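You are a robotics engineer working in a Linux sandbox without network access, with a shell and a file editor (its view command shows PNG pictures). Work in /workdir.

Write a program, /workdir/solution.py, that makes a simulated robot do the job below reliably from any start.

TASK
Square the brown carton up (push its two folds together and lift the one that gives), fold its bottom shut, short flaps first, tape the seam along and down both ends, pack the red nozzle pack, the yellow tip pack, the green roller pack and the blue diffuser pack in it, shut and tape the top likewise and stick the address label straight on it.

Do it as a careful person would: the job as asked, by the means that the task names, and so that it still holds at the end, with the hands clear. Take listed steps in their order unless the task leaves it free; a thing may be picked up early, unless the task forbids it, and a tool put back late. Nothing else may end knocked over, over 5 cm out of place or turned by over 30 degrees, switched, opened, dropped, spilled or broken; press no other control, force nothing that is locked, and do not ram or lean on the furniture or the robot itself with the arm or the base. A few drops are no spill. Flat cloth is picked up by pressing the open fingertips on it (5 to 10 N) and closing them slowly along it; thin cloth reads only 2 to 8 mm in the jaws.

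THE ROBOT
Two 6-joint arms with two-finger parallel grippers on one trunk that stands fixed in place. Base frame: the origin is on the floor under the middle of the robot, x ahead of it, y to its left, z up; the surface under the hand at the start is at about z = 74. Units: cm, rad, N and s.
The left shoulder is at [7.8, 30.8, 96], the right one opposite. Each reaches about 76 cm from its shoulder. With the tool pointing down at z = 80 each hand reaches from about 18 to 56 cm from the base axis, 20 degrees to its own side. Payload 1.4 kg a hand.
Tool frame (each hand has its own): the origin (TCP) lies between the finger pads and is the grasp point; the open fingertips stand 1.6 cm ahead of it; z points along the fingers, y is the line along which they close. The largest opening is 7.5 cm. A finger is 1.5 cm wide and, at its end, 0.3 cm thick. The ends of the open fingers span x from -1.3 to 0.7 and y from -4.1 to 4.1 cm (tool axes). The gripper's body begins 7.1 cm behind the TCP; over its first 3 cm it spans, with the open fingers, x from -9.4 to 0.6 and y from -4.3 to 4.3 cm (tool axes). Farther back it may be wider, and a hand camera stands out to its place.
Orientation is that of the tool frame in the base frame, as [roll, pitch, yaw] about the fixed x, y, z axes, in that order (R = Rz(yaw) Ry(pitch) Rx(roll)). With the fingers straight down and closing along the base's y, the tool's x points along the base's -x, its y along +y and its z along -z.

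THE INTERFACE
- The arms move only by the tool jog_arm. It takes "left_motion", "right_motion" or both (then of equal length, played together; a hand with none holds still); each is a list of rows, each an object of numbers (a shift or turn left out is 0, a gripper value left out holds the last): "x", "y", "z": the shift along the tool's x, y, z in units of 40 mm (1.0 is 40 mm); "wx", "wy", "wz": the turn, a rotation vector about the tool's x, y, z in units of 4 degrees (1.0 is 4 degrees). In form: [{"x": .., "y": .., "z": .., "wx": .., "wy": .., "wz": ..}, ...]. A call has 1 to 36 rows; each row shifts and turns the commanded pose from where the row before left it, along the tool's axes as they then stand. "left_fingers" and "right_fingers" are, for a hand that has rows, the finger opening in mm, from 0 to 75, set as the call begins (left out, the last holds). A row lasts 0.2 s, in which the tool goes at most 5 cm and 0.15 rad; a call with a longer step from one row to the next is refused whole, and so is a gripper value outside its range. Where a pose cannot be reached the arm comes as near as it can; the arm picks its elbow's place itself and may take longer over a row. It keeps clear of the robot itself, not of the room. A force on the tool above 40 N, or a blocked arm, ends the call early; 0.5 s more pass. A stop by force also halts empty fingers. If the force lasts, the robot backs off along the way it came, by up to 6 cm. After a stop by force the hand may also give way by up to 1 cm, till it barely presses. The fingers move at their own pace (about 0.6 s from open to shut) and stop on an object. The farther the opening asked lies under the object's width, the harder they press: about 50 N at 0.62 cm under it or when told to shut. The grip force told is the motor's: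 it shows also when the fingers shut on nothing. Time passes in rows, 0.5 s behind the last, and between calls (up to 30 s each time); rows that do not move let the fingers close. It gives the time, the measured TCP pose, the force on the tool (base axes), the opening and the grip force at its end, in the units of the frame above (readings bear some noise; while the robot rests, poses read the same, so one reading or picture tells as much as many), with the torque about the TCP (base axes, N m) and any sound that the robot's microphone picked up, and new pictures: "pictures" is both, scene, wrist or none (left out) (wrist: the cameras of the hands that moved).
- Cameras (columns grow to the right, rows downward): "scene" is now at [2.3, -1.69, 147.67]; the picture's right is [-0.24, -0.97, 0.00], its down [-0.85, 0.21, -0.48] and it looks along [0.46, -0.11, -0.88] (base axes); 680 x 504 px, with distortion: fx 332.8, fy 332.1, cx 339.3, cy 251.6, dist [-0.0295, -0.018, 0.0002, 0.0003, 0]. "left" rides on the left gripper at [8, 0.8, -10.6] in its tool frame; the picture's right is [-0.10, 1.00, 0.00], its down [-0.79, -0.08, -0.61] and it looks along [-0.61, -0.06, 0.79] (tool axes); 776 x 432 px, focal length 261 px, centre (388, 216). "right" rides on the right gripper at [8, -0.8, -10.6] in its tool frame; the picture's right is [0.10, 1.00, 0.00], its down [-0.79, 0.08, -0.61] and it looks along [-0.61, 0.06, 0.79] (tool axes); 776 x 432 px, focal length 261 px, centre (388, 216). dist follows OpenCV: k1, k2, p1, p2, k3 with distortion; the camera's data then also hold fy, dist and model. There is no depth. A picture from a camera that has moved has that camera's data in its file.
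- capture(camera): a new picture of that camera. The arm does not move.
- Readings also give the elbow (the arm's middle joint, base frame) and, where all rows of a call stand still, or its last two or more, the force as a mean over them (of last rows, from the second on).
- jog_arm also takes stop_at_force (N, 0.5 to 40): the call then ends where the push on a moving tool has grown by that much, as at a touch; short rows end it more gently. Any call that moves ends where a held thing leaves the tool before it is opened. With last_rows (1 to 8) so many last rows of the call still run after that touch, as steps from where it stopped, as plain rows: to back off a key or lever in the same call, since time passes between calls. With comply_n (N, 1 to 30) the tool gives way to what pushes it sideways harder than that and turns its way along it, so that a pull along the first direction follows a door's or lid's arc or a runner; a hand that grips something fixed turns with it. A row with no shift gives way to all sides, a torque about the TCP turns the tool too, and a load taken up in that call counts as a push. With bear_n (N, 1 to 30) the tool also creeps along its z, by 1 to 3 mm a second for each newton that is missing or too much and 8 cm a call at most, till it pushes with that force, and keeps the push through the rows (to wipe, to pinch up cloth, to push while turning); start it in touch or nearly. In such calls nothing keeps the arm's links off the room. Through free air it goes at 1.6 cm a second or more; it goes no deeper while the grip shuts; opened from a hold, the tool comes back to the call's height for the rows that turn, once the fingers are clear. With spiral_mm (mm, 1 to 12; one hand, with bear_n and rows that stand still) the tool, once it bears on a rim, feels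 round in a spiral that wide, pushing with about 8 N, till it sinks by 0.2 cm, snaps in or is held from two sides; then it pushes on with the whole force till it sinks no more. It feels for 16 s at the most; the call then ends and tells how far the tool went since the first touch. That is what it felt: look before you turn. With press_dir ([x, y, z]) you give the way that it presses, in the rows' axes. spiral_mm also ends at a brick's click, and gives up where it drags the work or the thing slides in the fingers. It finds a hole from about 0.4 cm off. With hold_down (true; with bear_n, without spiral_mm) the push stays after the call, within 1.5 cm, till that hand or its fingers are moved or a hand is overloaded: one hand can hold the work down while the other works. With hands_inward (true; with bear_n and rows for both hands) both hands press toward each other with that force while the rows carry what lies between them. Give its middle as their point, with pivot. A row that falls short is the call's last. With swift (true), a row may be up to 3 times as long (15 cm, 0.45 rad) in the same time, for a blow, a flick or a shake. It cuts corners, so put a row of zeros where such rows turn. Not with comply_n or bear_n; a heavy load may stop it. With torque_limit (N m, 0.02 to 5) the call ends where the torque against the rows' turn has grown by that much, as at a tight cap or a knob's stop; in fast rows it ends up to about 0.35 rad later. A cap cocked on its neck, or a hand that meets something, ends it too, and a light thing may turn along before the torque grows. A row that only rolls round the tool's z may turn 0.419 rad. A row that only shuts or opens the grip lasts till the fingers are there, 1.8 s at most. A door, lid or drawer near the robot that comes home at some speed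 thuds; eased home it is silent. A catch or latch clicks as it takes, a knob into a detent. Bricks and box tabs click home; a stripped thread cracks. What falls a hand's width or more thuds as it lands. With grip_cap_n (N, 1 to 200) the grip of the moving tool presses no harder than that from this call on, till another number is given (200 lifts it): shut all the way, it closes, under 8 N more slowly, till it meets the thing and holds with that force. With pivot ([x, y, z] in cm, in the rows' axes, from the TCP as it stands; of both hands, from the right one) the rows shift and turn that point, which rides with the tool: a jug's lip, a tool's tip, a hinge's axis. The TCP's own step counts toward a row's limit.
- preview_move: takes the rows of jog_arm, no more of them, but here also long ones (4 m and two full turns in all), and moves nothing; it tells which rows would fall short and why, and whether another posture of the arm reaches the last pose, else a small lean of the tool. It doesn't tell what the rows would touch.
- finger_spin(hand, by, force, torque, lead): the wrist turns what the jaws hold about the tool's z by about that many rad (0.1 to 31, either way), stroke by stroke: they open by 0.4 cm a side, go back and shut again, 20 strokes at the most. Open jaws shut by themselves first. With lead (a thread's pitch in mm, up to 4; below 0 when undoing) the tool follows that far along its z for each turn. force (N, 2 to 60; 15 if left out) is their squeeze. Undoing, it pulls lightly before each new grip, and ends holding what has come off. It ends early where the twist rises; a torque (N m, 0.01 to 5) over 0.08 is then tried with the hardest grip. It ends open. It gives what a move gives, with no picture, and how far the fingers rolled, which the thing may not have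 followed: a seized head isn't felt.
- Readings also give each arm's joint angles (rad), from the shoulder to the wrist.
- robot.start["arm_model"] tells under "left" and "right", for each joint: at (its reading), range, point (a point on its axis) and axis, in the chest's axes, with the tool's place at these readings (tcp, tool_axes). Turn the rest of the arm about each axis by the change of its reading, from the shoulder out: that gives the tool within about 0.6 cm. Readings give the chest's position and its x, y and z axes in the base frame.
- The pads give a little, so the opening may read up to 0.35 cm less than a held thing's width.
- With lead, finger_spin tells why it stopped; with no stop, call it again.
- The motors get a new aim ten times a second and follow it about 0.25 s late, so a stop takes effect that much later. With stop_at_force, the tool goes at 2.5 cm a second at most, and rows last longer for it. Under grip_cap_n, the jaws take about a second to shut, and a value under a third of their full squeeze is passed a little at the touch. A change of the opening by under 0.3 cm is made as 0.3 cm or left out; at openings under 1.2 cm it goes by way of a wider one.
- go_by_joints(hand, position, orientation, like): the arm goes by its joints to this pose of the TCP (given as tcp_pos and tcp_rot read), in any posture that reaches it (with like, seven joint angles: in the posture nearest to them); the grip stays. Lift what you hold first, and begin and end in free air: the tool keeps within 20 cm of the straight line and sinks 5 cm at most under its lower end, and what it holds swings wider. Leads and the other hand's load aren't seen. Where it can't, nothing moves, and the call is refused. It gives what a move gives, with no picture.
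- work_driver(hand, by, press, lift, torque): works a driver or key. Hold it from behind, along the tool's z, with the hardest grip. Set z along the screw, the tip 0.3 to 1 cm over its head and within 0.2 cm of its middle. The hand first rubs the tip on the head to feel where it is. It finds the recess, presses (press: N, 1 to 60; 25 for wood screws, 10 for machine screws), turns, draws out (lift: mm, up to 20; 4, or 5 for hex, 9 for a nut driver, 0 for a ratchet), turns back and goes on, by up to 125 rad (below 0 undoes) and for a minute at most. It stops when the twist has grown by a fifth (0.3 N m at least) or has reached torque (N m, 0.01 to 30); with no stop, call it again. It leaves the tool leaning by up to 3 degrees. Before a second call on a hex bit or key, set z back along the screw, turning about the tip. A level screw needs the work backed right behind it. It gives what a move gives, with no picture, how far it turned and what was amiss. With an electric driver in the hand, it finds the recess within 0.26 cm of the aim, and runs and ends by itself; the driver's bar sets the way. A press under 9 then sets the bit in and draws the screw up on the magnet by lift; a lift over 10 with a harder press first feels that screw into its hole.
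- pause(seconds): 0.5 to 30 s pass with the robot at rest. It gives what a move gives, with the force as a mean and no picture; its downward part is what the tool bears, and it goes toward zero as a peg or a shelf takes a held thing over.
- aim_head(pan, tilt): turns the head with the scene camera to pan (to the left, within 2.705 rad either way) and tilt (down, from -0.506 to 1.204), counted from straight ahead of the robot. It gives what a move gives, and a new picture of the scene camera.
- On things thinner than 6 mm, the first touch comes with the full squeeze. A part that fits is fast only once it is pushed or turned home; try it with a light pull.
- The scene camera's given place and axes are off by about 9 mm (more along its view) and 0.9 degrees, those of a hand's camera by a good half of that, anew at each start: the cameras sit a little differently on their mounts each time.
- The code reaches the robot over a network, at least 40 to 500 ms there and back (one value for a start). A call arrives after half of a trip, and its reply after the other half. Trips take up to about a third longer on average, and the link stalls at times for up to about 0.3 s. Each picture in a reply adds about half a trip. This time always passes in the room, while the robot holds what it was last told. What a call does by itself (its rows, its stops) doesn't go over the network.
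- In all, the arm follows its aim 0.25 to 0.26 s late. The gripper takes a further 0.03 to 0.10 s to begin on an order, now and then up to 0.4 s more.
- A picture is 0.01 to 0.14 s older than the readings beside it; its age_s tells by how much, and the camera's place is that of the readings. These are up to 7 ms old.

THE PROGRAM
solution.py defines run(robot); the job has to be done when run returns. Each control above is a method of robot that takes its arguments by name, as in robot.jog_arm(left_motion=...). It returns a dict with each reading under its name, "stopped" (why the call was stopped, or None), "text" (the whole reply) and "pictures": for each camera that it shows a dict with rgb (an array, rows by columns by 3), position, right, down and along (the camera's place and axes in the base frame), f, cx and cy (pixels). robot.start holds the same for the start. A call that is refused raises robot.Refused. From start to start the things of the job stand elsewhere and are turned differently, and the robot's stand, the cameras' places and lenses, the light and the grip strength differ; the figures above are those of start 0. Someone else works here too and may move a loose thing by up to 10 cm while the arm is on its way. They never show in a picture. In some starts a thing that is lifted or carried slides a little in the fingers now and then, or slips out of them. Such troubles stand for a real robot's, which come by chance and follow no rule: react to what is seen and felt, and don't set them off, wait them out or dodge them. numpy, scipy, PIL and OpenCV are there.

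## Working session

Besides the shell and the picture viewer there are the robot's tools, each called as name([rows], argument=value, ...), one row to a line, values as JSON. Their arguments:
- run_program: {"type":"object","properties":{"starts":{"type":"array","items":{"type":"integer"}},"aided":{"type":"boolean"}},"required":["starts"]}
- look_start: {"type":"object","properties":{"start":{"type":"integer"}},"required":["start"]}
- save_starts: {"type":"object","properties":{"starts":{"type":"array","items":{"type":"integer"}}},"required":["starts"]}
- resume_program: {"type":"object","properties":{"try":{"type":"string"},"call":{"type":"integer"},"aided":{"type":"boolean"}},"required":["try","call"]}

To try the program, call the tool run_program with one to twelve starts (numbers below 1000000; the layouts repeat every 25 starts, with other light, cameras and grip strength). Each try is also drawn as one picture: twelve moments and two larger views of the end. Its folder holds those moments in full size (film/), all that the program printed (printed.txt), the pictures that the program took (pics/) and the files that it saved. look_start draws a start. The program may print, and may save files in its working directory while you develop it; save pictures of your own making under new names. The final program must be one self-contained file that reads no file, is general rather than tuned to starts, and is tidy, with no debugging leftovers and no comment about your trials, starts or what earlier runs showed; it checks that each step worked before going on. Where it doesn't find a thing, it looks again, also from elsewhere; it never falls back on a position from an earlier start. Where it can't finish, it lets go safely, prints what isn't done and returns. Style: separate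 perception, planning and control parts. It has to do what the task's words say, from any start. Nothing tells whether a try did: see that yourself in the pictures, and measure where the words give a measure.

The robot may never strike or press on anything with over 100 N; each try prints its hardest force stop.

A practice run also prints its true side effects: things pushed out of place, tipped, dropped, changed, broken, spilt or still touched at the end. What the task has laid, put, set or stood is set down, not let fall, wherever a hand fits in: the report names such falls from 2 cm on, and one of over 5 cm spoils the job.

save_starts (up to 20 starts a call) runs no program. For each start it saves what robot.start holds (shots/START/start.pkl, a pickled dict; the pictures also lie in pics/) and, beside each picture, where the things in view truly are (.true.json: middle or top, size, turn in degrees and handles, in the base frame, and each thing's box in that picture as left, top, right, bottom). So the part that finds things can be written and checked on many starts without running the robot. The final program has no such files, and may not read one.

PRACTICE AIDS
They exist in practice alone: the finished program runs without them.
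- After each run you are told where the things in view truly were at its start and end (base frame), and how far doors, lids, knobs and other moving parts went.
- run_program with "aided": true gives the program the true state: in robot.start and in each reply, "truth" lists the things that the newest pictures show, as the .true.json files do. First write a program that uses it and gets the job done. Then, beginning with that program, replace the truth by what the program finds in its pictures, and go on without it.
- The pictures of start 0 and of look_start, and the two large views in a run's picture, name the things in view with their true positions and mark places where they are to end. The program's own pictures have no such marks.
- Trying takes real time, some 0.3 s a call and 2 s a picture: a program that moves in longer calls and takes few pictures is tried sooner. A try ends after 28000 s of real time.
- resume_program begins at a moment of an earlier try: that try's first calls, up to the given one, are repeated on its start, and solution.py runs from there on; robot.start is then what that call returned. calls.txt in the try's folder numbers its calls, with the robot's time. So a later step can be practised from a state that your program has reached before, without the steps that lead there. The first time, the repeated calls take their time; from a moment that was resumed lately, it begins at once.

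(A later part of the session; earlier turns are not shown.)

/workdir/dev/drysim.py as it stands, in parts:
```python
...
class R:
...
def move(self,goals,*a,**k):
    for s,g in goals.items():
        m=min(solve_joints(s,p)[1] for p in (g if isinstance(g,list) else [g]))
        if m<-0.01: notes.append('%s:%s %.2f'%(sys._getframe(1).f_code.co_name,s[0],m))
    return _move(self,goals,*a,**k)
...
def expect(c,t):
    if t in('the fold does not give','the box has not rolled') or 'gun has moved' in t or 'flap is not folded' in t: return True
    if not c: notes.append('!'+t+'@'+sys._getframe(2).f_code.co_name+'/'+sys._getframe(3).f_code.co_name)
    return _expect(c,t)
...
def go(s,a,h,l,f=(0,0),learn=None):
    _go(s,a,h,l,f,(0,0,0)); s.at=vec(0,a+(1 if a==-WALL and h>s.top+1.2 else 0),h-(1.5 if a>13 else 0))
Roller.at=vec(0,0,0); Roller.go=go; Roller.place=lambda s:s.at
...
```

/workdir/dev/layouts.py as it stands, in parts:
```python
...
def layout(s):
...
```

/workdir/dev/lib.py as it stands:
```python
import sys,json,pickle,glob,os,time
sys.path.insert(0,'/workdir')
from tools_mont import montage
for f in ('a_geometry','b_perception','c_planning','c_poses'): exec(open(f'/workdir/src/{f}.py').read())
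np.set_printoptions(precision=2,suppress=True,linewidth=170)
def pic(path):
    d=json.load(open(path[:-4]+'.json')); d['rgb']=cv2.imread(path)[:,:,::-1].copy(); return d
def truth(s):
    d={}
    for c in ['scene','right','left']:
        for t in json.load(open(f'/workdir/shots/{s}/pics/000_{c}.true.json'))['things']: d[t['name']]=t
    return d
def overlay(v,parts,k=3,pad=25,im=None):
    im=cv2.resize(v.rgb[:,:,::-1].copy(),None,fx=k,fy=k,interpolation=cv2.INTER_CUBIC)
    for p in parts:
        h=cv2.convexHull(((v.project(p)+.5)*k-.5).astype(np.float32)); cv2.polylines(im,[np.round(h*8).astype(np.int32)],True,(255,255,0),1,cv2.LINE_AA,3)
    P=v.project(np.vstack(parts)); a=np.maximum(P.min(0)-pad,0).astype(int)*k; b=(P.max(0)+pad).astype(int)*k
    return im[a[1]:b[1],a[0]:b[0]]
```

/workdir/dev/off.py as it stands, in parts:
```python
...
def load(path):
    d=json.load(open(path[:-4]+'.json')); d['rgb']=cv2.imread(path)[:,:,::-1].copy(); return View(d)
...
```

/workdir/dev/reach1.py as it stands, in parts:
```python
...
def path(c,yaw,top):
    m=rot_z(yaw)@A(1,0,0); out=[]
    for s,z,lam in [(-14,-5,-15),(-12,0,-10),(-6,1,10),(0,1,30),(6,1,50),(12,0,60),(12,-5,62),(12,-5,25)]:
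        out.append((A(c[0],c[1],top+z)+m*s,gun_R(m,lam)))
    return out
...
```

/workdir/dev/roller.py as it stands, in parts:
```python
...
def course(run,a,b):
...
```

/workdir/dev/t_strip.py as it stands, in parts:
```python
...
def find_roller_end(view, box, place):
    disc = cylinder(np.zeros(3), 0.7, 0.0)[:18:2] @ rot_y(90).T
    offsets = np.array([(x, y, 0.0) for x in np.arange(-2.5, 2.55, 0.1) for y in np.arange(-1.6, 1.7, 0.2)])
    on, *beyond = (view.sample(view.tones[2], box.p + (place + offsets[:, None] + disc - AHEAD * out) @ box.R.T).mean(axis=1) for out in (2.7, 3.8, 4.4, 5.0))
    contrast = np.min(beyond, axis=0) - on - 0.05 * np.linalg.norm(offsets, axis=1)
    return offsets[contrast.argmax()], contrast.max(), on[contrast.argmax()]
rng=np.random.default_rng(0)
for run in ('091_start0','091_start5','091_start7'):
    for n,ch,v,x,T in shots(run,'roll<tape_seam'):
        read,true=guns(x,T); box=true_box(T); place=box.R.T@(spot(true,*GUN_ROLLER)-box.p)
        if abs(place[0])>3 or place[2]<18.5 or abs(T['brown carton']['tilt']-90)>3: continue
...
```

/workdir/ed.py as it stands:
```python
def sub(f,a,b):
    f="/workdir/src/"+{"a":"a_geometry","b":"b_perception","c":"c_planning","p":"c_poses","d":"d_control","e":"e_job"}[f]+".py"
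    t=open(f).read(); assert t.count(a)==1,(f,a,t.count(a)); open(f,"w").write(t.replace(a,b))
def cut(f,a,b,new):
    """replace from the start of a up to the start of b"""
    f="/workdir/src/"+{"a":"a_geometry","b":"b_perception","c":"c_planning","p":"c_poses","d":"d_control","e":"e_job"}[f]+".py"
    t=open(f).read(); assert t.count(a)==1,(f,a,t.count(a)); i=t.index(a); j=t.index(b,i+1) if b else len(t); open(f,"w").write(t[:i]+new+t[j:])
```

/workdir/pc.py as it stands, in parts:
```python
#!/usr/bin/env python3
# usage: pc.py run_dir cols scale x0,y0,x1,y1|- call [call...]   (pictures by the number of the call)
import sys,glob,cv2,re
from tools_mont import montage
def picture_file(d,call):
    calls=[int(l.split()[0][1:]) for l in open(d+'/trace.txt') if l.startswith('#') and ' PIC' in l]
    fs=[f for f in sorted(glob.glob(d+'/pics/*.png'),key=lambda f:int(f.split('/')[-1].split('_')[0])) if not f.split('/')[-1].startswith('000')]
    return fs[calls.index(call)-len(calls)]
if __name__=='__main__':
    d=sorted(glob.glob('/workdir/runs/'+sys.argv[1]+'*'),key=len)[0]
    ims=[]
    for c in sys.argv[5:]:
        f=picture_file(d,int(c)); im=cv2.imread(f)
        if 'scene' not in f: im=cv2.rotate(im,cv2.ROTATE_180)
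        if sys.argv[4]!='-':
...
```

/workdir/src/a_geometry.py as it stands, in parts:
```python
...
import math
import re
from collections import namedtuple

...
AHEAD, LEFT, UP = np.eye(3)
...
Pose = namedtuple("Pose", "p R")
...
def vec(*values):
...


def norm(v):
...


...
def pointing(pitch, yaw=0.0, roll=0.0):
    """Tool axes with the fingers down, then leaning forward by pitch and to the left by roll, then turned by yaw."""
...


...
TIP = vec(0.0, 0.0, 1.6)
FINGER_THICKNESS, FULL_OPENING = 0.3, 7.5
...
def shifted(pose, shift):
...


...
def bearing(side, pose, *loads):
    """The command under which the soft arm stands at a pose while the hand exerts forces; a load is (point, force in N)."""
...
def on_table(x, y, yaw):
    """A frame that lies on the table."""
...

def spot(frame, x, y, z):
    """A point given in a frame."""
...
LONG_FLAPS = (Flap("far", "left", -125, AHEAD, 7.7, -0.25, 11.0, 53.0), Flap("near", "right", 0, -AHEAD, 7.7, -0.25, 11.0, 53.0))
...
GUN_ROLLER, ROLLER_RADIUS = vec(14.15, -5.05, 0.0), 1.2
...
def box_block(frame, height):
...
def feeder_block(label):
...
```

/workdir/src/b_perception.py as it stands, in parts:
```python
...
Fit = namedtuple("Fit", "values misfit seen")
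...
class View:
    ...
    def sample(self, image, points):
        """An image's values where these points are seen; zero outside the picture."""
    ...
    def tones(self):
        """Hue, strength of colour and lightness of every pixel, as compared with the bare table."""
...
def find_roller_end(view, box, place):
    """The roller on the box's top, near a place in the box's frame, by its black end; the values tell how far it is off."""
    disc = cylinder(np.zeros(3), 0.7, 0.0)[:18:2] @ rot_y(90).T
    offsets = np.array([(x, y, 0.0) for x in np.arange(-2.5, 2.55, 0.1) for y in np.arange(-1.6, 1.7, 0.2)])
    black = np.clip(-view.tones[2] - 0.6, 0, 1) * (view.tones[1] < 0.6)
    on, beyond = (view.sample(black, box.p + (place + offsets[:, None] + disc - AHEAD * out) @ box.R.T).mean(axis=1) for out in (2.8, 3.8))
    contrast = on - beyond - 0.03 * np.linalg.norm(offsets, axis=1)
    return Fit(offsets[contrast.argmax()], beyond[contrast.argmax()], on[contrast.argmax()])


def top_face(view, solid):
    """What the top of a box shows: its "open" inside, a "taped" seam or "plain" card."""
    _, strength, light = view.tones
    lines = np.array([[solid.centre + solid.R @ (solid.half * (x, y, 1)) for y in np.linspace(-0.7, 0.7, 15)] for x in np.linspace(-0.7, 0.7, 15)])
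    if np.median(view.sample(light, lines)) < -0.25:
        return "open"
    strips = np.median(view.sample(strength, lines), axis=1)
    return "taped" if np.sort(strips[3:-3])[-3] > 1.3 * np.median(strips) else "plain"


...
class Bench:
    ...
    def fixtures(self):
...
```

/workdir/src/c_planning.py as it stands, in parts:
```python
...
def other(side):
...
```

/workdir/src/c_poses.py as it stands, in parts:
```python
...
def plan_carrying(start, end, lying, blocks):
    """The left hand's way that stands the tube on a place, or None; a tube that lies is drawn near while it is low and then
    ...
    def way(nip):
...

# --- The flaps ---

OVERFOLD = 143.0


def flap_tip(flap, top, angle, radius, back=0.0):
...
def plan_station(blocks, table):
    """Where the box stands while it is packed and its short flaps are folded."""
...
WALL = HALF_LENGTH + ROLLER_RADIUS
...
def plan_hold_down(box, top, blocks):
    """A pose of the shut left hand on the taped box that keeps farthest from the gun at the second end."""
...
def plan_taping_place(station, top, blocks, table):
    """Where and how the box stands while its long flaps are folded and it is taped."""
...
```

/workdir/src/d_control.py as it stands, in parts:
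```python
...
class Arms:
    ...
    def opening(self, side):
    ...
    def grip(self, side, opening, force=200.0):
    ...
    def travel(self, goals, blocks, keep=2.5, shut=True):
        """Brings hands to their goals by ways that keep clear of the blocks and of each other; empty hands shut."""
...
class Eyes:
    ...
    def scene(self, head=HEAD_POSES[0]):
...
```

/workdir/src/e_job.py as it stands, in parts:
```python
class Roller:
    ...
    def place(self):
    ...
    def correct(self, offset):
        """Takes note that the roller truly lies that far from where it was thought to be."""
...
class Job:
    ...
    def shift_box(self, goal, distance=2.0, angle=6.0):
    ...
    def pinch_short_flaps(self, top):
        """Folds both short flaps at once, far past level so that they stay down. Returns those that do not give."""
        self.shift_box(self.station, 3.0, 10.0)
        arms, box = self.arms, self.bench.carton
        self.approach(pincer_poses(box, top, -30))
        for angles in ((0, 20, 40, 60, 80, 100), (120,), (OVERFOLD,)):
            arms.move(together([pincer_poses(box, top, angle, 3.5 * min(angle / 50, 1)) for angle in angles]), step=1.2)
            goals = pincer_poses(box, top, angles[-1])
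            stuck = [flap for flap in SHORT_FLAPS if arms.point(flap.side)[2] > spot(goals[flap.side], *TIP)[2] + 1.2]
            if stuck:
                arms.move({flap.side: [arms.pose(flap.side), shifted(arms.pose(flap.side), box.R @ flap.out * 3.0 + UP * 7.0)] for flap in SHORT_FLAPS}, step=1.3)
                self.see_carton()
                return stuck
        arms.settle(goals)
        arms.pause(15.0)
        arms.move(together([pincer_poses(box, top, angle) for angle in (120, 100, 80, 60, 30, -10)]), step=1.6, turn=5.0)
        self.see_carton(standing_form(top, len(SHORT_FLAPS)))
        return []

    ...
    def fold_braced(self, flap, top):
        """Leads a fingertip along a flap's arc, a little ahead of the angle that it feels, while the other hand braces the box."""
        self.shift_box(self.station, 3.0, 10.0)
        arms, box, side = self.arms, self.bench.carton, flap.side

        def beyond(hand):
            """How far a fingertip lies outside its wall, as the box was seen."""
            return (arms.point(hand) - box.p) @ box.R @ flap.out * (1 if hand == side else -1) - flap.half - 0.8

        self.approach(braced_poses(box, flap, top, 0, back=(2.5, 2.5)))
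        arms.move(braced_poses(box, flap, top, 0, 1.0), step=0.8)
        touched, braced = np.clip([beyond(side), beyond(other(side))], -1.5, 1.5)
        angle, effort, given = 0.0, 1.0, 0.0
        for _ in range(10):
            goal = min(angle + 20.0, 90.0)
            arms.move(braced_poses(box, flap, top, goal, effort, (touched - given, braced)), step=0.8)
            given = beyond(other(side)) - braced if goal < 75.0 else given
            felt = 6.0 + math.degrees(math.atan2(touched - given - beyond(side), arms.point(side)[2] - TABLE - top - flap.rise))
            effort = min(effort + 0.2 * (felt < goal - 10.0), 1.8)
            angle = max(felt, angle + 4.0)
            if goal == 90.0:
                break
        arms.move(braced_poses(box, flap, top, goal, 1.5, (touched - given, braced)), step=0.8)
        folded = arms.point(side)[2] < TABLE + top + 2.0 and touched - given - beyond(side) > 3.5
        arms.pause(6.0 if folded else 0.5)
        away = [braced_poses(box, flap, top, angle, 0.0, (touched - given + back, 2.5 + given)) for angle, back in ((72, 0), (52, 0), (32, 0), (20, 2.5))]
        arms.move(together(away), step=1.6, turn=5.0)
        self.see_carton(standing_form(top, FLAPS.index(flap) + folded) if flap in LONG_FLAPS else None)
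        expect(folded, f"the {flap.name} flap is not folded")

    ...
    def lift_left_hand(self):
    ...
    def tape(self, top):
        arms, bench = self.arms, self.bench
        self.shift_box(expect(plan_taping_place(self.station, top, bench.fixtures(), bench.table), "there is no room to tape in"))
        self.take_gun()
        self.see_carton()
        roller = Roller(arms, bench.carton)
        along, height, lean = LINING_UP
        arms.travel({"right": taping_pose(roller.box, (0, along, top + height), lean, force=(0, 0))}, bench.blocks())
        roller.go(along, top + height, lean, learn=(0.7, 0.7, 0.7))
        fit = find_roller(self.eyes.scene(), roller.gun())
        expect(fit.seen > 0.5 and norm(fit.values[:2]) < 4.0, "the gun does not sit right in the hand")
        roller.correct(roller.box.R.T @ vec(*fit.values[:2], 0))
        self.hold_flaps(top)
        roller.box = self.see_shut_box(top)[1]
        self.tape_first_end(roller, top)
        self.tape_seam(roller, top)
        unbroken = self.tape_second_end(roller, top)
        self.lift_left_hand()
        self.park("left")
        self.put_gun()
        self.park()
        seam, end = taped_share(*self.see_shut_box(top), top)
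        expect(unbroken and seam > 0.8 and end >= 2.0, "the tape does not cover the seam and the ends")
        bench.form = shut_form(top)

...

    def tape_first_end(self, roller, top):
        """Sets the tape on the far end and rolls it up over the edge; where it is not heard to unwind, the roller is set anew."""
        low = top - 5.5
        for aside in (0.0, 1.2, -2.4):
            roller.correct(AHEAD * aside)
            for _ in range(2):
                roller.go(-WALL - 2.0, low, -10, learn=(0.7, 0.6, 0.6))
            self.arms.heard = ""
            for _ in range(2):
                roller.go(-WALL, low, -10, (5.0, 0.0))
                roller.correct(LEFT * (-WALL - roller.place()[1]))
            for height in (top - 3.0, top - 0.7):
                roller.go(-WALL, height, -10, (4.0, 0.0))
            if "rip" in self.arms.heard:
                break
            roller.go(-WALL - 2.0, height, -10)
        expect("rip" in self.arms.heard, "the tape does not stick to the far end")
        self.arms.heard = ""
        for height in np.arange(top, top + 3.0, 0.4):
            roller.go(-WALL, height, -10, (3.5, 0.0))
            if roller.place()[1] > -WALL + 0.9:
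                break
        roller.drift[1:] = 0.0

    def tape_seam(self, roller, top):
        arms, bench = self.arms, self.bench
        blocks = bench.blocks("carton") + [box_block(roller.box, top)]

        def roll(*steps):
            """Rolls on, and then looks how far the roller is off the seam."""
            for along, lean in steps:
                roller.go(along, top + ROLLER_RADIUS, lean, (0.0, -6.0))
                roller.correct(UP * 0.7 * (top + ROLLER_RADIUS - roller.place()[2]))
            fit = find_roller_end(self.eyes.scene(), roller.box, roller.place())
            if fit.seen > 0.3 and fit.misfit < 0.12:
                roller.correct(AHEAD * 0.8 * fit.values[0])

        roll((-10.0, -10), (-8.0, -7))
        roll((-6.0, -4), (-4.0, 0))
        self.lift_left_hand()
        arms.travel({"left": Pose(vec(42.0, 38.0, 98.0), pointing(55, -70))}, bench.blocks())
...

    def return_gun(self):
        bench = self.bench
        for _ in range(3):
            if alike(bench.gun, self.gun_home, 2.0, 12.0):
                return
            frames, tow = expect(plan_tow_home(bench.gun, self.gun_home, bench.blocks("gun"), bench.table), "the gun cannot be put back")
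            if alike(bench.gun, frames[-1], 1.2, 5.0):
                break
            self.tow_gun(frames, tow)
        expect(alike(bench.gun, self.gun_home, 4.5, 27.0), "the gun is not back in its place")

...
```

```bash
cd /workdir; cat > /tmp/e3.py <<'E'
from ed import sub,cut
sub('a','import re\n','')
sub('e','''        self.shift_box(self.station, 3.0, 10.0)
        arms, box, side = self.arms, self.bench.carton, flap.side
''','''        self.shift_box(*((self.taping_place(top), 2.0, 6.0) if flap in LONG_FLAPS else (self.station, 3.0, 10.0)))
        arms, box, side = self.arms, self.bench.carton, flap.side
''')
sub('e','''        touched, braced = np.clip([beyond(side), beyond(other(side))], -1.5, 1.5)
''','''        touched, braced = (min(beyond(hand), 1.5) if beyond(hand) > -1.5 else 0.0 for hand in (side, other(side)))
''')
sub('e','''    # --- The flaps ---
''','''    # --- The flaps ---

    def taping_place(self, top):
        return expect(plan_taping_place(self.station, top, self.bench.fixtures(), self.bench.table), "there is no room to tape in")
''')
sub('e','''        self.shift_box(expect(plan_taping_place(self.station, top, bench.fixtures(), bench.table), "there is no room to tape in"))
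''','''        self.shift_box(self.taping_place(top), 2.5, 7.0)
''')
sub('e','end >= 2.0,','end >= 3.0,')
cut('b','''    black = np.clip(-view.tones[2] - 0.6, 0, 1) * (view.tones[1] < 0.6)
    on, beyond''','def top_face','''    on, *beyond = (view.sample(view.tones[2], box.p + (place + offsets[:, None] + disc - AHEAD * out) @ box.R.T).mean(axis=1)
                   for out in (2.7, 3.8, 4.4, 5.0))
    contrast = np.min(beyond, axis=0) - on - 0.05 * np.linalg.norm(offsets, axis=1)
    return Fit(offsets[contrast.argmax()], 0.0, contrast.max())


''')
cut('e','    def tape_first_end(','    def return_gun(','''    def tape_first_end(self, roller, top):
        """Sets the tape on the far end and rolls it up to the edge; where it is not heard to unwind, the roller is set anew."""
        for aside in (0.0, 1.2, -2.4):
            roller.correct(AHEAD * aside)
            for _ in range(2):
                roller.go(-WALL - 2.0, top - 4.6, -10, learn=(0.7, 0.6, 0.6))
            self.arms.heard = ""
            for _ in range(2):
                roller.go(-WALL, top - 4.6, -10, (6.0, 0.0))
                roller.correct(LEFT * (-WALL - roller.place()[1]))
            for depth in (3.3, 2.0, 0.5):
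                roller.go(-WALL, top - depth, -10, (6.0, 0.0))
            roller.go(-WALL - 1.0, top - 0.5, -10)
            if "rip" in self.arms.heard:
                break
        expect("rip" in self.arms.heard, "the tape does not stick to the far end")
        self.arms.heard = ""

    def tape_seam(self, roller, top):
        arms, bench = self.arms, self.bench
        blocks = bench.blocks("carton") + [box_block(roller.box, top)]
        level = top + ROLLER_RADIUS

        def roll(*steps):
            """Rolls on, and then looks how far the roller is off its course."""
            for along, lean in steps:
                roller.go(along, level, lean, (0.0, -6.0), learn=(0.6, 0.4, 0.0))
                roller.correct(UP * 0.7 * (level - roller.place()[2]))
            fit = find_roller_end(self.eyes.scene(), roller.box, roller.place())
            if fit.seen > 0.7:
                roller.correct(fit.values * (0.8, 0.5, 0.0))

        for along in (-10.6, -9.8, -9.0):
            roller.go(roller.place()[1], level + 1.7, -10, learn=(0.6, 0.0, 0.6))
            for _ in range(2):
                roller.go(along, level + 1.7, -10, learn=(0.6, 0.6, 0.6))
            roller.go(along, level, -10, (0.0, -6.0))
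            if roller.place()[2] > top + 0.2:
                break
        roll((-9.3, -9), (-7.8, -7))
        roll((-6.0, -4), (-4.0, 0))
        self.lift_left_hand()
        arms.travel({"left": Pose(vec(42.0, 38.0, 98.0), pointing(55, -70))}, bench.blocks())
        roll((-2.0, 7))
        roll((0.0, 15), (1.8, 24))
        roll((4.0, 35), (6.0, 44), (7.5, 52))
        pose = expect(plan_hold_down(roller.box, top, bench.fixtures()), "the box cannot be held down")
        arms.travel({"left": shifted(pose, UP * 3.0)}, blocks, keep=2.0)
        for force in (7.0, 14.0, 20.0):
            arms.move({"left": bearing("left", pose, (spot(pose, *TIP), -UP * force))})
        for along in (9.0, 10.3):
            roller.go(along, level, 52, (0.0, -6.0), learn=(0.6, 0.4, 0.0))

    def tape_second_end(self, roller, top):
        """Rolls the tape down the near end and tips the gun till its blade cuts. Returns whether the strip was whole till then."""
        for along, height in ((10.6, 2.2), (WALL + 1.5, 2.0), (WALL + 1.5, -0.8), (WALL + 1.2, -0.8)):
            roller.go(along, top + height, 52, learn=(0.6, 0.3, 0.6))
        for _ in range(2):
            roller.go(WALL, top - 0.8, 52, (-6.0, 0.0))
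            roller.correct(LEFT * (WALL - roller.place()[1]))
        for depth in (2.3, 3.8, 5.6):
            roller.go(WALL, top - depth, 52, (-6.0, 0.0), learn=(0.6, 0.0, 0.4))
        unbroken, self.arms.heard = "snap" not in self.arms.heard, ""
        for lean in (42, 34, 27, 20, 14):
            roller.go(WALL, top - 5.6, lean, (-4.5, 0.0))
            if "snap" in self.arms.heard:
                break
        roller.go(WALL + 3.5, top - 5.0, lean)
        return unbroken

''')
E
python3 /tmp/e3.py; sed -i 's/s.at=vec(0,a+(1 if a==-WALL and h>s.top+1.2 else 0),h-(1.5 if a>13 else 0))/s.at=vec(0,a,h)/' dev/drysim.py; cat dev/dry.sh; (time sh dev/dry.sh 150) 2>&1 | tail -32
```

```text
cd /workdir/dev
(python3 drysim.py 0 1 2 3 4 5 6 7 8 9 10 11 12 > /tmp/d1.txt 2>&1 & python3 drysim.py 13 14 15 16 17 18 19 20 21 22 23 24 > /tmp/d2.txt 2>&1; wait)
cat /tmp/d1.txt /tmp/d2.txt | sed -E 's/ ((L|R)[rygb])\([^)]*\)/ \1/g; s/tow\([^)]*\)\([^)]*\)\([^)]*\)/tow/g; s/shift\([^)]*\)/S/g; s/ [0-9]+ calls [0-9]+ pics cpu [0-9]+//; s/(pull-.)[a-z]* drag\([^)]*\)/\1/g' | cut -c1-${1:-200}
0 OK 970s Ly Lr Lb Lg drag(43,-11,-3) carry[33. -6. 90.][ 0.6  -0.74 -0.31] S tow S roll roll S S tow S
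1 OK 908s Lr Lg drag(44,-10,-3) carry[34. -6. 90.][ 0.54 -0.8  -0.28] S tow S roll roll S tow
2 OK 934s Lr Lg Ly Lb drag(44,-5,-3) carry[34. -1. 90.][ 0.6  -0.74 -0.31] S S roll roll S S
3 OK 970s Lb Ly Lg Lr drag(44,-11,-3) carry[34. -7. 90.][ 0.6  -0.74 -0.31] S tow S roll roll S tow S
4 OK 918s Lg Ly Lb Rr Lr carry[31. -3. 90.][ 0.66 -0.61 -0.43] S S roll roll S
5 OK 901s Ly Lg carry[33. -9. 90.][ 0.56 -0.77 -0.31] S tow S roll roll S tow
6 OK 946s Ly Lr Lg Lb drag(45,-9,-3) carry[35. -5. 90.][ 0.56 -0.8  -0.22] S tow go:r -0.04 S roll roll S tow
7 OK 891s Ly Lb Lr drag(41,-9,-3) carry[31. -4. 90.][ 0.62 -0.68 -0.41] S S roll roll S
8 OK 948s Ly Lb Lr drag(44,-10,-3) carry[34. -6. 90.][ 0.54 -0.8  -0.28] S tow S roll roll S tow S
9 OK 975s Lr Ly pull-g Rg Lg drag(43,-12,-3) carry[33. -8. 90.][ 0.54 -0.8  -0.28] S tow S roll roll S S tow
10 OK 919s Lr Lb Lg drag(42,-13,-3) carry[32. -9. 90.][ 0.56 -0.74 -0.37] S tow S roll roll S tow
11 OK 905s Lg Lb Lr Ly drag(41,-7,-15) drag:r -0.02 carry[32. -1. 90.][ 0.52 -0.73 -0.43] S S roll roll S
12 OK 917s Lr Lb drag(44,-10,-3) carry[34. -6. 90.][ 0.54 -0.8  -0.28] S tow S roll roll S tow S
13 OK 903s Ly Lr drag(44,-7,-3) carry[34. -3. 90.][ 0.6  -0.74 -0.31] S tow S roll roll S tow
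14 OK 986s Lr Lb Ly Rg Lg drag(44,-11,-3) carry[34. -7. 90.][ 0.6  -0.74 -0.31] S tow S roll roll S tow S
15 OK 923s Lb Lg Lr drag(40,-11,-3) carry[30. -6. 90.][ 0.66 -0.61 -0.43] S S roll roll S S
16 OK 969s Ly Lr Lb pull-g Lg drag(47,-7,-3) carry[37. -2. 90.][ 0.5  -0.85 -0.2 ] S tow go:r -0.04 S roll roll S tow
17 OK 963s Ry Ly pull-b Rb Lb drag(43,-11,-3) carry[33. -6. 90.][ 0.6  -0.74 -0.31] S tow S roll roll S S tow
18 OK 927s Lr Ly Lg drag(44,-6,-3) carry[34. -2. 90.][ 0.54 -0.8  -0.28] S tow S roll roll S tow
19 OK 971s Lg Ly Lr Rb Lb drag(44,-1,-3) carry[34.  4. 90.][ 0.62 -0.68 -0.41] S tow S roll roll S tow
20 OK 919s Lr Lg Lb drag(44,-10,-3) carry[34. -6. 90.][ 0.54 -0.8  -0.28] S tow go:r -0.04 S roll roll S tow S
21 OK 981s Lg Lr Lb pull-y Ry Ly drag(44,-11,-3) carry[34. -7. 90.][ 0.6  -0.74 -0.31] S tow S roll roll S tow S
22 OK 907s Lr Ly drag(44,-9,-3) carry[34. -5. 90.][ 0.6  -0.74 -0.31] S tow S roll roll S tow
23 OK 984s Lr Ly Lg Rb Lb drag(44,-11,-3) carry[34. -7. 90.][ 0.6  -0.74 -0.31] S tow S roll roll S tow S
24 OK 930s Lb Lr Lg drag(44,-5,-3) carry[34. -1. 90.][ 0.6  -0.74 -0.31] S tow S roll roll S S

real	4m11.477s
user	7m16.983s
sys	0m0.517s
```

```bash
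cd /workdir; sed -n 101,147p src/c_poses.py; awk '/STEP 2/,/STEP 3/' runs/091_start2/trace.txt | cut -c1-220 | head -24
```

```text
# --- Carrying the open tube, which a squeeze would shear, by one of its long bottom flaps ---

# How the left hand nips a flap: from where, how far left of its middle, how far it bends the flap out at first, and
# whether it is the flap that lies on top and then stands at the back (1) or the other one (-1).
Nip = namedtuple("Nip", "azimuth along bend wall")
NIP_DEPTH = 2.3
LYING_NIPS = [Nip(*values, 1) for values in itertools.product(range(-70, -34, 5), (3.5, 4.5), (20, 26, 32))]
STANDING_NIPS = [Nip(*values, 0, -1) for values in itertools.product(range(-50, 11, 10), (0, 3))]


def tube_frame(place, roll):
    """The middle of the tube, rolled so far about the edge over which it comes to stand on a place."""
    R = place.R @ rot_y(roll)
    return Pose(spot(place, -HALF_WIDTH, 0, 0) + R @ vec(-HALF_TUBE, 0, HALF_WIDTH), R)


def nip_pose(frame, nip, bend=0.0, lift=None, back=0.0):
    """The hand on the flap when that is bent out by an angle; till the jaws shut, the flap may be lifted less than that."""
    hinge = spot(frame, FLAP - HALF_TUBE, nip.along, nip.wall * LONG_FLAPS[0].half)
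    point = hinge - frame.R @ rot_y(bend if lift is None else lift) @ AHEAD * (FLAP - NIP_DEPTH + back)
    return Pose(point, frame.R @ rot_y(bend) @ leaning(nip.azimuth, 90, 1))


def plan_carrying(start, end, lying, blocks):
    """The left hand's way that stands the tube on a place, or None; a tube that lies is drawn near while it is low and then
    tipped up. The first pose is before the flap and the second round it; the jaws are shut from the fourth to the last but one."""
    if lying:
        drawn = sweep(Pose(spot(start, HALF_TUBE + HALF_WIDTH, 0, 0), start.R), end)
        frames = [tube_frame(drawn[min(roll // 10, 4)], roll) for roll in range(0, 91, 10)]
    else:
        frames = [shifted(tube_frame(place, 90), UP * height) for place, height in zip(sweep(start, end), (0, 1, 1, 1, 0))]
    solid = Block(*frames[0], vec(HALF_TUBE, HALF_LENGTH, HALF_WIDTH))
    short_walls = [Block(spot(frames[0], 0, way * HALF_LENGTH, 0), frames[0].R, vec(HALF_TUBE, 0.3, HALF_WIDTH)) for way in (-1, 1)]

    def way(nip):
        taking = [nip_pose(frames[0], nip, nip.bend, nip.bend * lift, back) for lift, back in ((0, 5.5), (0, 0), (0.5, 0))]
        carrying = [shifted(nip_pose(frame, nip, nip.bend * max(1 - k / 3, 0)), -0.4 * UP) for k, frame in enumerate(frames)]
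        return taking + carrying + [placing(*nip_pose(frames[-1], nip, -12, 0, 5.5), 3.0 * UP)]

    def rate(nip):
        poses, hand = way(nip), hand_balls("left", FULL_OPENING)
        return min(0.5 * fitness("left", poses[1:2], hand * vec(1, 1, 1, 1.5), short_walls, [solid]) + 0.075,
                   fitness("left", poses[:2] + poses[3:], hand, [*blocks, *ROBOT_BLOCKS]))

    nip = best_of(LYING_NIPS if lying else STANDING_NIPS, rate, lambda nip: 0.001 * (nip.along + nip.bend - nip.azimuth))
    return nip and way(nip)

=== STEP 2 standing it bottom up at call 69
--- attempt stand_bottom_up at call 69
#70 173 picture<scene<find<see_carton PIC
    find_carton  [42.8 -9.6  0.9 92.8] misfit 0.02 seen 0.96
#71 181 move<travel<approach<carry_tube L[27.8 3.6 95.8] F[0 0 1] g0.0 R[27.7 -47.4 96.8] F[1 -1 0] g0.0
#72 184 move<travel<approach<carry_tube L[26.8 -6.5 89.4] F[0 2 2] g0.0 R[20.1 -49.7 98.3] F[-1 0 1] g0.0
#73 185 move<settle<approach<carry_tube L[26.9 -6.3 89.2] F[0 0 -1] g7.5 R[20. -50. 98.] F[0 1 0] g0.0
#74 186 move<settle<approach<carry_tube L[27.1 -6.3 89.6] F[0 0 -1] g7.5
#75 186 picture<scene<find<see_carton PIC | C=[43. -8.8 74.6],-90,t2
    find_carton  [43.5 -8.7  0.2 87.8] misfit 0.01 seen 0.88
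#76 188 move<carry_tube<roll_box<stand_bottom_up L[32.6 -6. 89.9] F[-2 0 0] g7.5 | C=[47.9 -9.1 74.7],-95,t3 | th=87
#77 189 move<carry_tube<roll_box<stand_bottom_up L[32.9 -6. 91.2] F[0 0 -1] g2.5 | C=[48. -9.1 74.2],-95,t0
#78 190 move<carry_tube<roll_box<stand_bottom_up L[33.5 -6. 92.2] F[0 0 -1] g0.0
#79 198 move<carry_tube<roll_box<stand_bottom_up L[50.8 0.3 97.2] F[2 -1 1] g0.0
#80 199 move<carry_tube<roll_box<stand_bottom_up L[51.7 0.2 96.6] F[-8 2 -2] g0.0
#81 201 move<grip<carry_tube<roll_box L[51.8 0.3 96.7] F[-2 1 0] g7.5
#82 203 move<carry_tube<roll_box<stand_bottom_up L[51.3 2.5 103.9] F[3 -1 0] g7.5
#83 203 picture<scene<find<see_carton PIC
    find_carton  [43.5 -9.8 -4.8  4.6  4.  -0.2 16.2] misfit 0.02 seen 0.96
#84 203 picture<scene<roll_box<stand_bottom_up PIC
    top_face  plain
TROUBLE the box has not rolled @ roll_box < stand_bottom_up
#85 204 move<free_hands L[51.3 2.6 103.9] F[-8 2 -4] g7.5 R[20. -49.9 98.1] F[-1 2 -1] g0.0
#86 212 move<travel<park<free_hands L[20. 49.9 98. ] F[2 2 1] g0.0 R[20. -49.9 98.1] F[-1 0 0] g0.0
```

```bash
cd /workdir; awk '/STEP 1/,/STEP 2/' runs/091_start2/trace.txt | cut -c1-220 | tail -8; ./pc.py 091_start2 2 1.6 150,120,560,420 70 75; for s in 0 5 7; do awk '/STEP 2/,/STEP 3/' runs/091_start$s/trace.txt | cut -c1-180 | sed -n 4,12p; done
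```

```text
#64 139 move<open_out<square_up L[42.5 1.4 76. ] F[0 7 10] g0.0 R[42.3 -36.3 78.8] F[1 -8 0] g0.5
#65 142 move<open_out<square_up L[42.6 1.3 76. ] F[-1 11 6] g0.0 R[41.4 -34.4 83.7] F[0 -9 2] g0.6 | th=31
#66 149 move<bend_over<open_out<square_up L[42. 5.4 75.7] F[0 0 0] g0.0 R[42.8 -11.6 86.8] F[2 0 2] g0.6 | th=133
#67 169 pause<bend_over<open_out<square_up
#68 173 move<bend_over<open_out<square_up R[42.6 -29.6 92.5] F[-2 2 0] g0.6 | th=90
#69 173 picture<scene<find<see_carton PIC | rB=-0 | rT=-0
    find_carton  [42.8 -9.6  0.8 93. ] misfit 0.02 seen 0.96
=== STEP 2 standing it bottom up at call 69
    find_carton  [43.1 -9.7  1.4 92.5] misfit 0.02 seen 0.97
#69 184 move<travel<approach<carry_tube L[32.7 4.5 93.5] F[1 -1 1] g0.0 R[27.6 -47.8 96.3] F[0 1 -1] g0.0
#70 188 move<travel<approach<carry_tube L[27.1 -6.5 89.5] F[1 1 -2] g0.0 R[20.2 -50.1 98.1] F[1 0 1] g0.0
#71 189 move<settle<approach<carry_tube L[27.2 -6.5 89.4] F[0 1 0] g7.5
#72 189 picture<scene<find<see_carton PIC
    find_carton  [43.2 -9.3  0.5 90.7] misfit 0.01 seen 0.87
#73 191 move<carry_tube<roll_box<stand_bottom_up L[32.7 -6.5 89.9] F[-2 1 0] g7.5
#74 192 move<carry_tube<roll_box<stand_bottom_up L[32.8 -6.3 90.5] F[0 0 -3] g2.5
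#75 194 move<carry_tube<roll_box<stand_bottom_up L[33.8 -7.2 93.8] F[-1 -1 2] g0.3 | bB=-23 | th=87 | fT=5
    find_carton  [ 44.5  -5.7 -12.7  93.3] misfit 0.02 seen 0.96
#62 167 move<travel<approach<carry_tube L[35. 6.3 99.5] F[-2 1 -2] g0.0 R[29.6 -44.7 94.9] F[-1 0 0] g0.0
#63 172 move<travel<approach<carry_tube L[29.8 1.3 89.7] F[0 0 1] g0.0 R[20.1 -49.9 98. ] F[0 0 -1] g0.0
#64 173 move<settle<approach<carry_tube L[29.9 1.3 89.3] F[-1 -2 -4] g7.5
#65 173 picture<scene<find<see_carton PIC
    find_carton  [ 44.7  -4.5 -12.1  88.6] misfit 0.01 seen 0.89
#66 175 move<carry_tube<roll_box<stand_bottom_up L[35.2 -0.2 89.9] F[-2 2 1] g7.5
#67 176 move<carry_tube<roll_box<stand_bottom_up L[35.3 -0.2 90.4] F[0 -1 -3] g2.5
#68 177 move<carry_tube<roll_box<stand_bottom_up L[36.5 -1.1 93.7] F[-2 -1 2] g0.3 | C=[44.4 -5.4 74.9],-102,t5 | bB=-18
    find_carton  [ 44.4 -10.4  13.6  94. ] misfit 0.01 seen 0.97
#75 207 move<travel<approach<carry_tube L[34.1 2.7 97.6] F[-1 2 -1] g0.0 R[29.7 -48.4 97.6] F[1 -1 1] g0.0
#76 212 move<travel<approach<carry_tube L[28.1 -10.8 89.8] F[0 0 3] g0.0 R[20. -50.1 98.1] F[0 0 0] g0.0
#77 213 move<settle<approach<carry_tube L[28.4 -10.6 89.5] F[1 0 -2] g7.5
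#78 213 picture<scene<find<see_carton PIC
    find_carton  [ 44.4 -10.3  13.6  93.9] misfit 0.01 seen 0.89
#79 216 move<carry_tube<roll_box<stand_bottom_up L[33.6 -9.4 89.3] F[0 1 0] g7.5
#80 217 move<carry_tube<roll_box<stand_bottom_up L[33.8 -9.3 90. ] F[0 0 -1] g2.5
#81 219 move<carry_tube<roll_box<stand_bottom_up L[34.3 -9.7 92.7] F[0 0 2] g0.3 | C=[43.2 -10.5 74.6],-76,t5 | bB=-18
```

View /workdir/v/m.png

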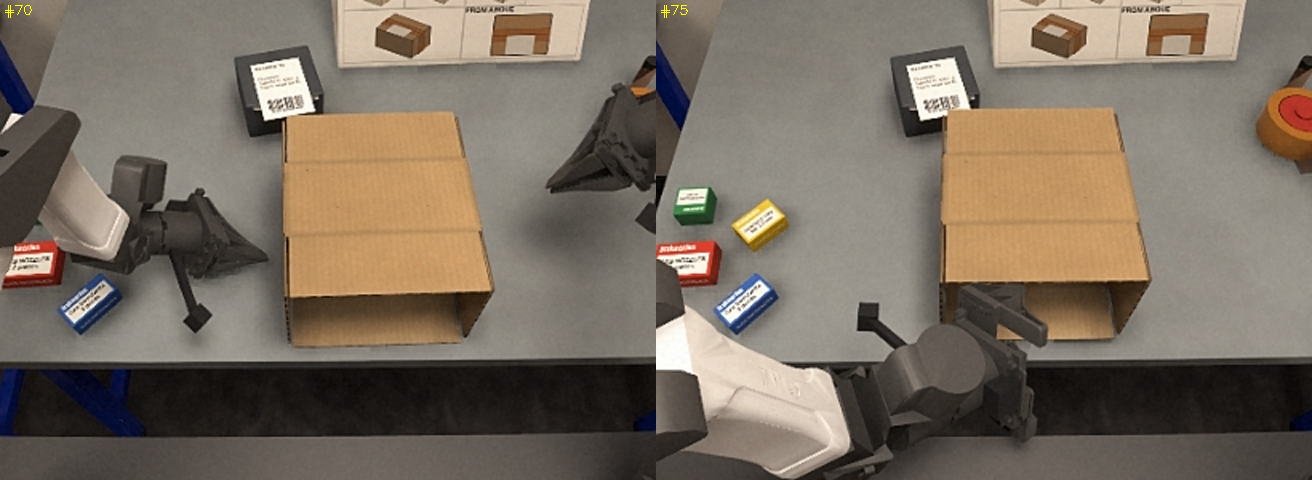

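```bash
cd /workdir; ./pc.py 091_start2 1 5 290,250,470,400 75; cp v/m.png v/a.png; ./pc.py 091_start0 1 5 290,250,470,400 72; python3 -c "
from PIL import Image
a,b=Image.open('v/a.png'),Image.open('v/m.png'); c=Image.new('RGB',(a.width*2,a.height)); c.paste(a,(0,0)); c.paste(b,(a.width,0)); c.save('v/m.png')"; ls runs/091_start2/film | head -20; awk '/STEP 2/,/STEP 3/' runs/091_start2/trace.txt | grep -v "^ " | grep "carry_tube" | cut -c1-200 | sed -n 12,50p
```

```text
00_0s.png
01_13s.png
02_54s.png
03_101s.png
04_131s.png
05_198s.png
06_213s.png
07_249s.png
08_275s.png
09_284s.png
10_310s.png
11_321s.png
#91 220 move<travel<approach<carry_tube L[32.7 -4.2 89.5] F[0 -2 -4] g0.0
#92 222 move<settle<approach<carry_tube L[32.7 -4.3 89.2] F[0 0 -1] g7.5
#93 222 move<settle<approach<carry_tube L[32.8 -4.3 89.4] F[1 0 -4] g7.5
#95 224 move<carry_tube<roll_box<stand_bottom_up L[37.8 -5.4 90.5] F[-3 1 0] g7.5 | C=[49.2 -10.6 76.4],-90,t11
#96 225 move<carry_tube<roll_box<stand_bottom_up L[37.9 -5. 90.5] F[-1 -1 -1] g2.5 | C=[49.4 -10.3 75.2],-92,t6
#97 226 move<carry_tube<roll_box<stand_bottom_up L[38.2 -5. 91. ] F[-1 0 -1] g0.0 | C=[49.6 -10.2 74.8],-92,t4
#98 234 move<carry_tube<roll_box<stand_bottom_up L[49. 0.3 97.8] F[-3 0 -1] g0.0 | C=[49.4 -9.8 74.2],-94,t0
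#99 235 move<carry_tube<roll_box<stand_bottom_up L[51.6 0.4 96.4] F[-5 2 -2] g0.0
#100 237 move<grip<carry_tube<roll_box L[51.5 0.4 95.9] F[2 -1 0] g7.5
#101 239 move<carry_tube<roll_box<stand_bottom_up L[51.3 2.6 103.5] F[-2 0 -2] g7.5
#110 256 move<travel<approach<carry_tube L[33.8 -5.5 89.6] F[0 2 3] g0.0
#111 257 move<settle<approach<carry_tube L[34.1 -5.4 89.3] F[-1 0 0] g7.5
#113 259 move<carry_tube<roll_box<stand_bottom_up L[39.4 -6.2 90.7] F[-6 1 4] g7.5 | C=[49.7 -11.5 76.9],-87,t14
#114 260 move<carry_tube<roll_box<stand_bottom_up L[39.2 -6.2 90.9] F[-2 -1 0] g2.5 | C=[49.9 -11.2 75.7],-88,t9
#115 262 move<carry_tube<roll_box<stand_bottom_up L[39.2 -6.2 91. ] F[-3 0 0] g0.0 | C=[50.2 -11.1 75.1],-88,t6 | fT=3
#116 269 move<carry_tube<roll_box<stand_bottom_up L[47.4 0.5 98.8] F[-5 2 -1] g0.0 | C=[50.1 -10.6 74.2],-90,t0
#117 271 move<carry_tube<roll_box<stand_bottom_up L[51.5 0.4 96.5] F[-7 2 -2] g0.0
#118 273 move<grip<carry_tube<roll_box L[51.5 0.4 96.5] F[-2 0 0] g7.5
#119 275 move<carry_tube<roll_box<stand_bottom_up L[51.3 2.5 103.9] F[-6 1 -2] g7.5
#128 293 move<travel<approach<carry_tube L[34.3 -6.8 89.6] F[0 2 4] g0.0
#129 294 move<settle<approach<carry_tube L[34.7 -7. 89.2] F[-1 -1 2] g7.5
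#130 294 move<settle<approach<carry_tube L[34.6 -7.1 89.3] F[0 0 -2] g7.5
#132 296 move<carry_tube<roll_box<stand_bottom_up L[39.9 -8. 91.4] F[0 0 1] g7.5 | C=[50.4 -12.4 77.2],-82,t15
#133 298 move<carry_tube<roll_box<stand_bottom_up L[39.7 -7.9 91.3] F[-2 -1 -1] g2.5 | C=[50.8 -12.2 75.8],-83,t9
#134 299 move<carry_tube<roll_box<stand_bottom_up L[39.8 -7.9 91.5] F[-2 0 0] g0.0 | C=[51. -12. 75.2],-84,t7
#135 307 move<carry_tube<roll_box<stand_bottom_up L[47.4 0.4 98.8] F[-4 0 -1] g0.0 | C=[50.9 -11.3 74.2],-86,t0
#136 308 move<carry_tube<roll_box<stand_bottom_up L[51.7 0.4 96.2] F[-6 2 -3] g0.0
#137 310 move<grip<carry_tube<roll_box L[51.7 0.4 96.2] F[2 0 0] g7.5
#138 312 move<carry_tube<roll_box<stand_bottom_up L[51.2 2.6 104. ] F[7 -1 2] g7.5
```

View /workdir/v/m.png

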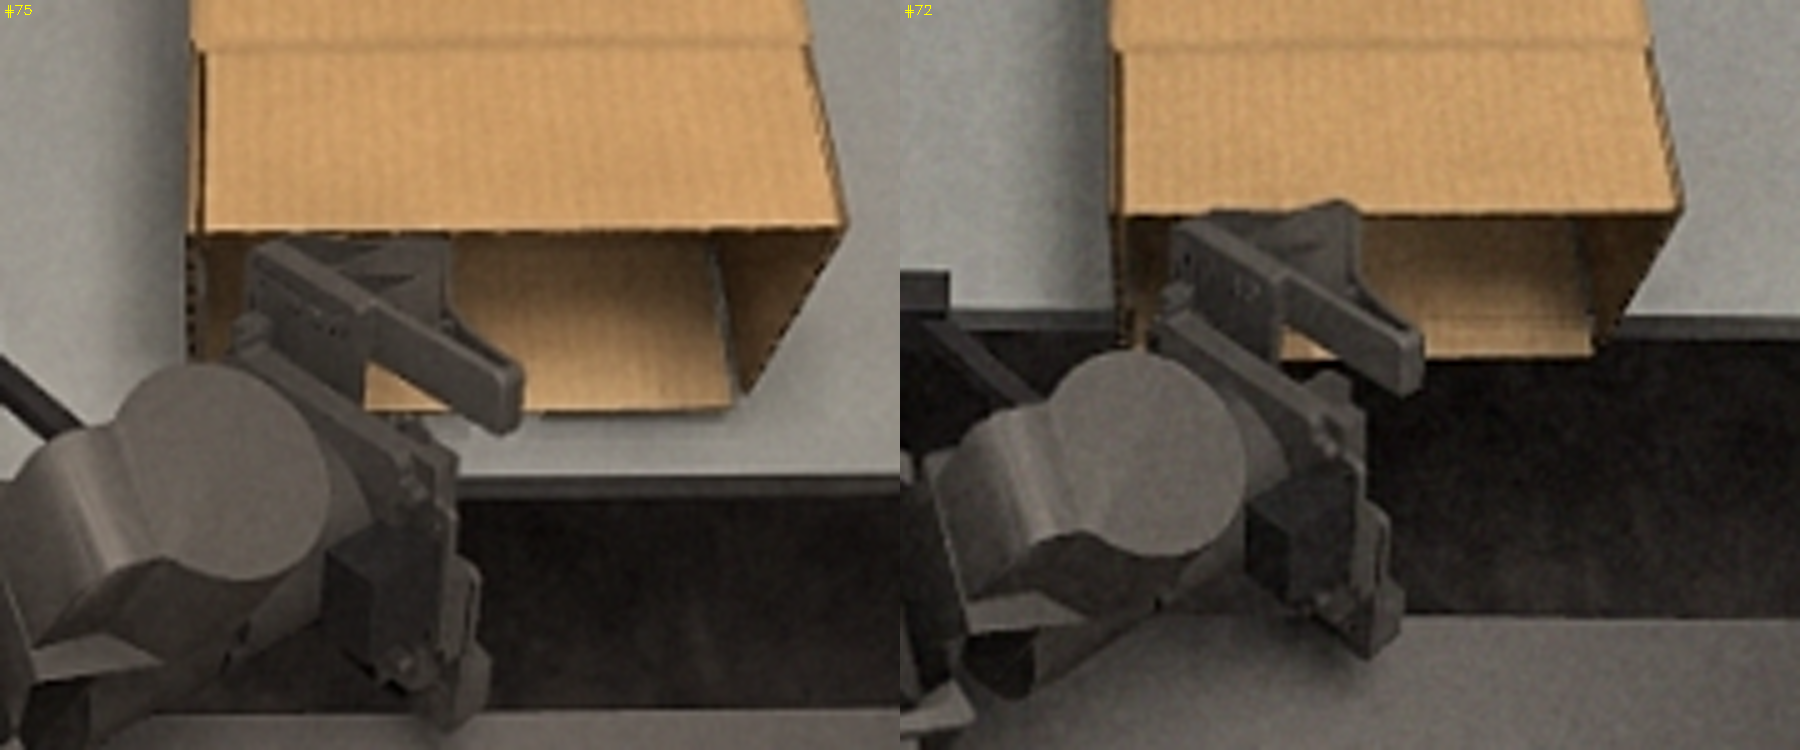

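```bash
cd /workdir; python3 - <<'E'
import pickle,glob
for r in sorted(glob.glob('runs/08[6-9]_*')+glob.glob('runs/09[01]_*')):
    try: L=pickle.load(open(r+'/log.pkl','rb'))
    except: continue
    print(r,[round(e[3]['left_finger_gap'],2) for e in L if 'carry_tube' in e[2] and 'left_finger_gap' in e[3] and e[3]['left_finger_gap']<1 and 'approach' not in e[2]])
E
python3 - <<'E'
import sys; sys.path.insert(0,'/workdir')
from ed import sub
sub('p','((0, 5.5), (0, 0), (0.5, 0))','((0, 7.5), (0, 0), (0.5, 0))')
sub('e','''            arms.move({"left": way[4:-1]}, step=1.2)
        finally:
            arms.grip("left", FULL_OPENING)
''','''            held = arms.opening("left") > 0.12
            arms.move({"left": way[4:-1] if held else entered}, step=1.2)
        finally:
            arms.grip("left", FULL_OPENING)
        arms.move({"left": way[-1] if held else way[0]}, step=1.6)
        expect(held, "the flap is not in the jaws")
''')
sub('e','''        expect(held, "the flap is not in the jaws")
        arms.move({"left": way[-1]}, step=1.6)
''','''        expect(held, "the flap is not in the jaws")
''')
E
cd dev; cat > t_nip.py <<'E'
from layouts import *
for n in (0,2,4,7,11,15,16,19):
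    L=layout(n); blocks=[L['leaflet'],feeder_block(L['label'])]; st=plan_station(blocks,L['table'])
    out=[]
    for dx in (-5,-3,0,3):
        for dy,yaw in ((-6,0),(-12,0),(0,0),(-6,12),(-6,-12)):
            w=plan_carrying(on_table(st.p[0]+dx,dy,yaw),st,True,blocks); out.append('x' if not w else '.')
        out.append(' ')
    print(n,st.p,''.join(out))
E
python3 t_nip.py
```

```text
runs/086_start0 []
runs/086_start12 []
runs/086_start23 []
runs/086_start24 []
runs/086_start5 []
runs/086_start9 []
runs/087_start0 []
runs/088_start0 []
runs/089_start0 []
runs/089_start2 []
runs/089_start3 []
runs/089_start5 []
runs/089_start7 []
runs/089_start8 []
runs/090_start0 [0.26, 0.26]
runs/090_start2 [0.0, 0.0, 0.0, 0.0]
runs/090_start3 [0.28, 0.28]
runs/090_start7 [0.27, 0.27]
runs/091_start0 [0.29, 0.26, 0.26]
runs/091_start2 [0.0, 0.0, 0.0, 0.0, 0.0, 0.0, 0.0, 0.0, 0.0, 0.0, 0.0, 0.0]
runs/091_start5 [0.26, 0.26, 0.26]
runs/091_start7 [0.27, 0.27, 0.27]
0 [43. -4. 74.] xxxx. xxxx. ..... ..... 
2 [42. -4. 74.] xxxxx xxxx. ..... ..... 
4 [40. -4. 74.] xxxxx xxxxx xxxx. ..... 
7 [41. -4. 74.] xxxxx xxxx. ...x. ..... 
11 [39. -4. 74.] xxxxx xxxxx xxxx. ..... 
15 [38. -4. 74.] xxxxx xxxxx xxxx. ...x. 
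16 [47.  0. 74.] ..... ..... ..... ..... 
19 [42. -4. 74.] xxxxx xxxx. ..... ..... 
```

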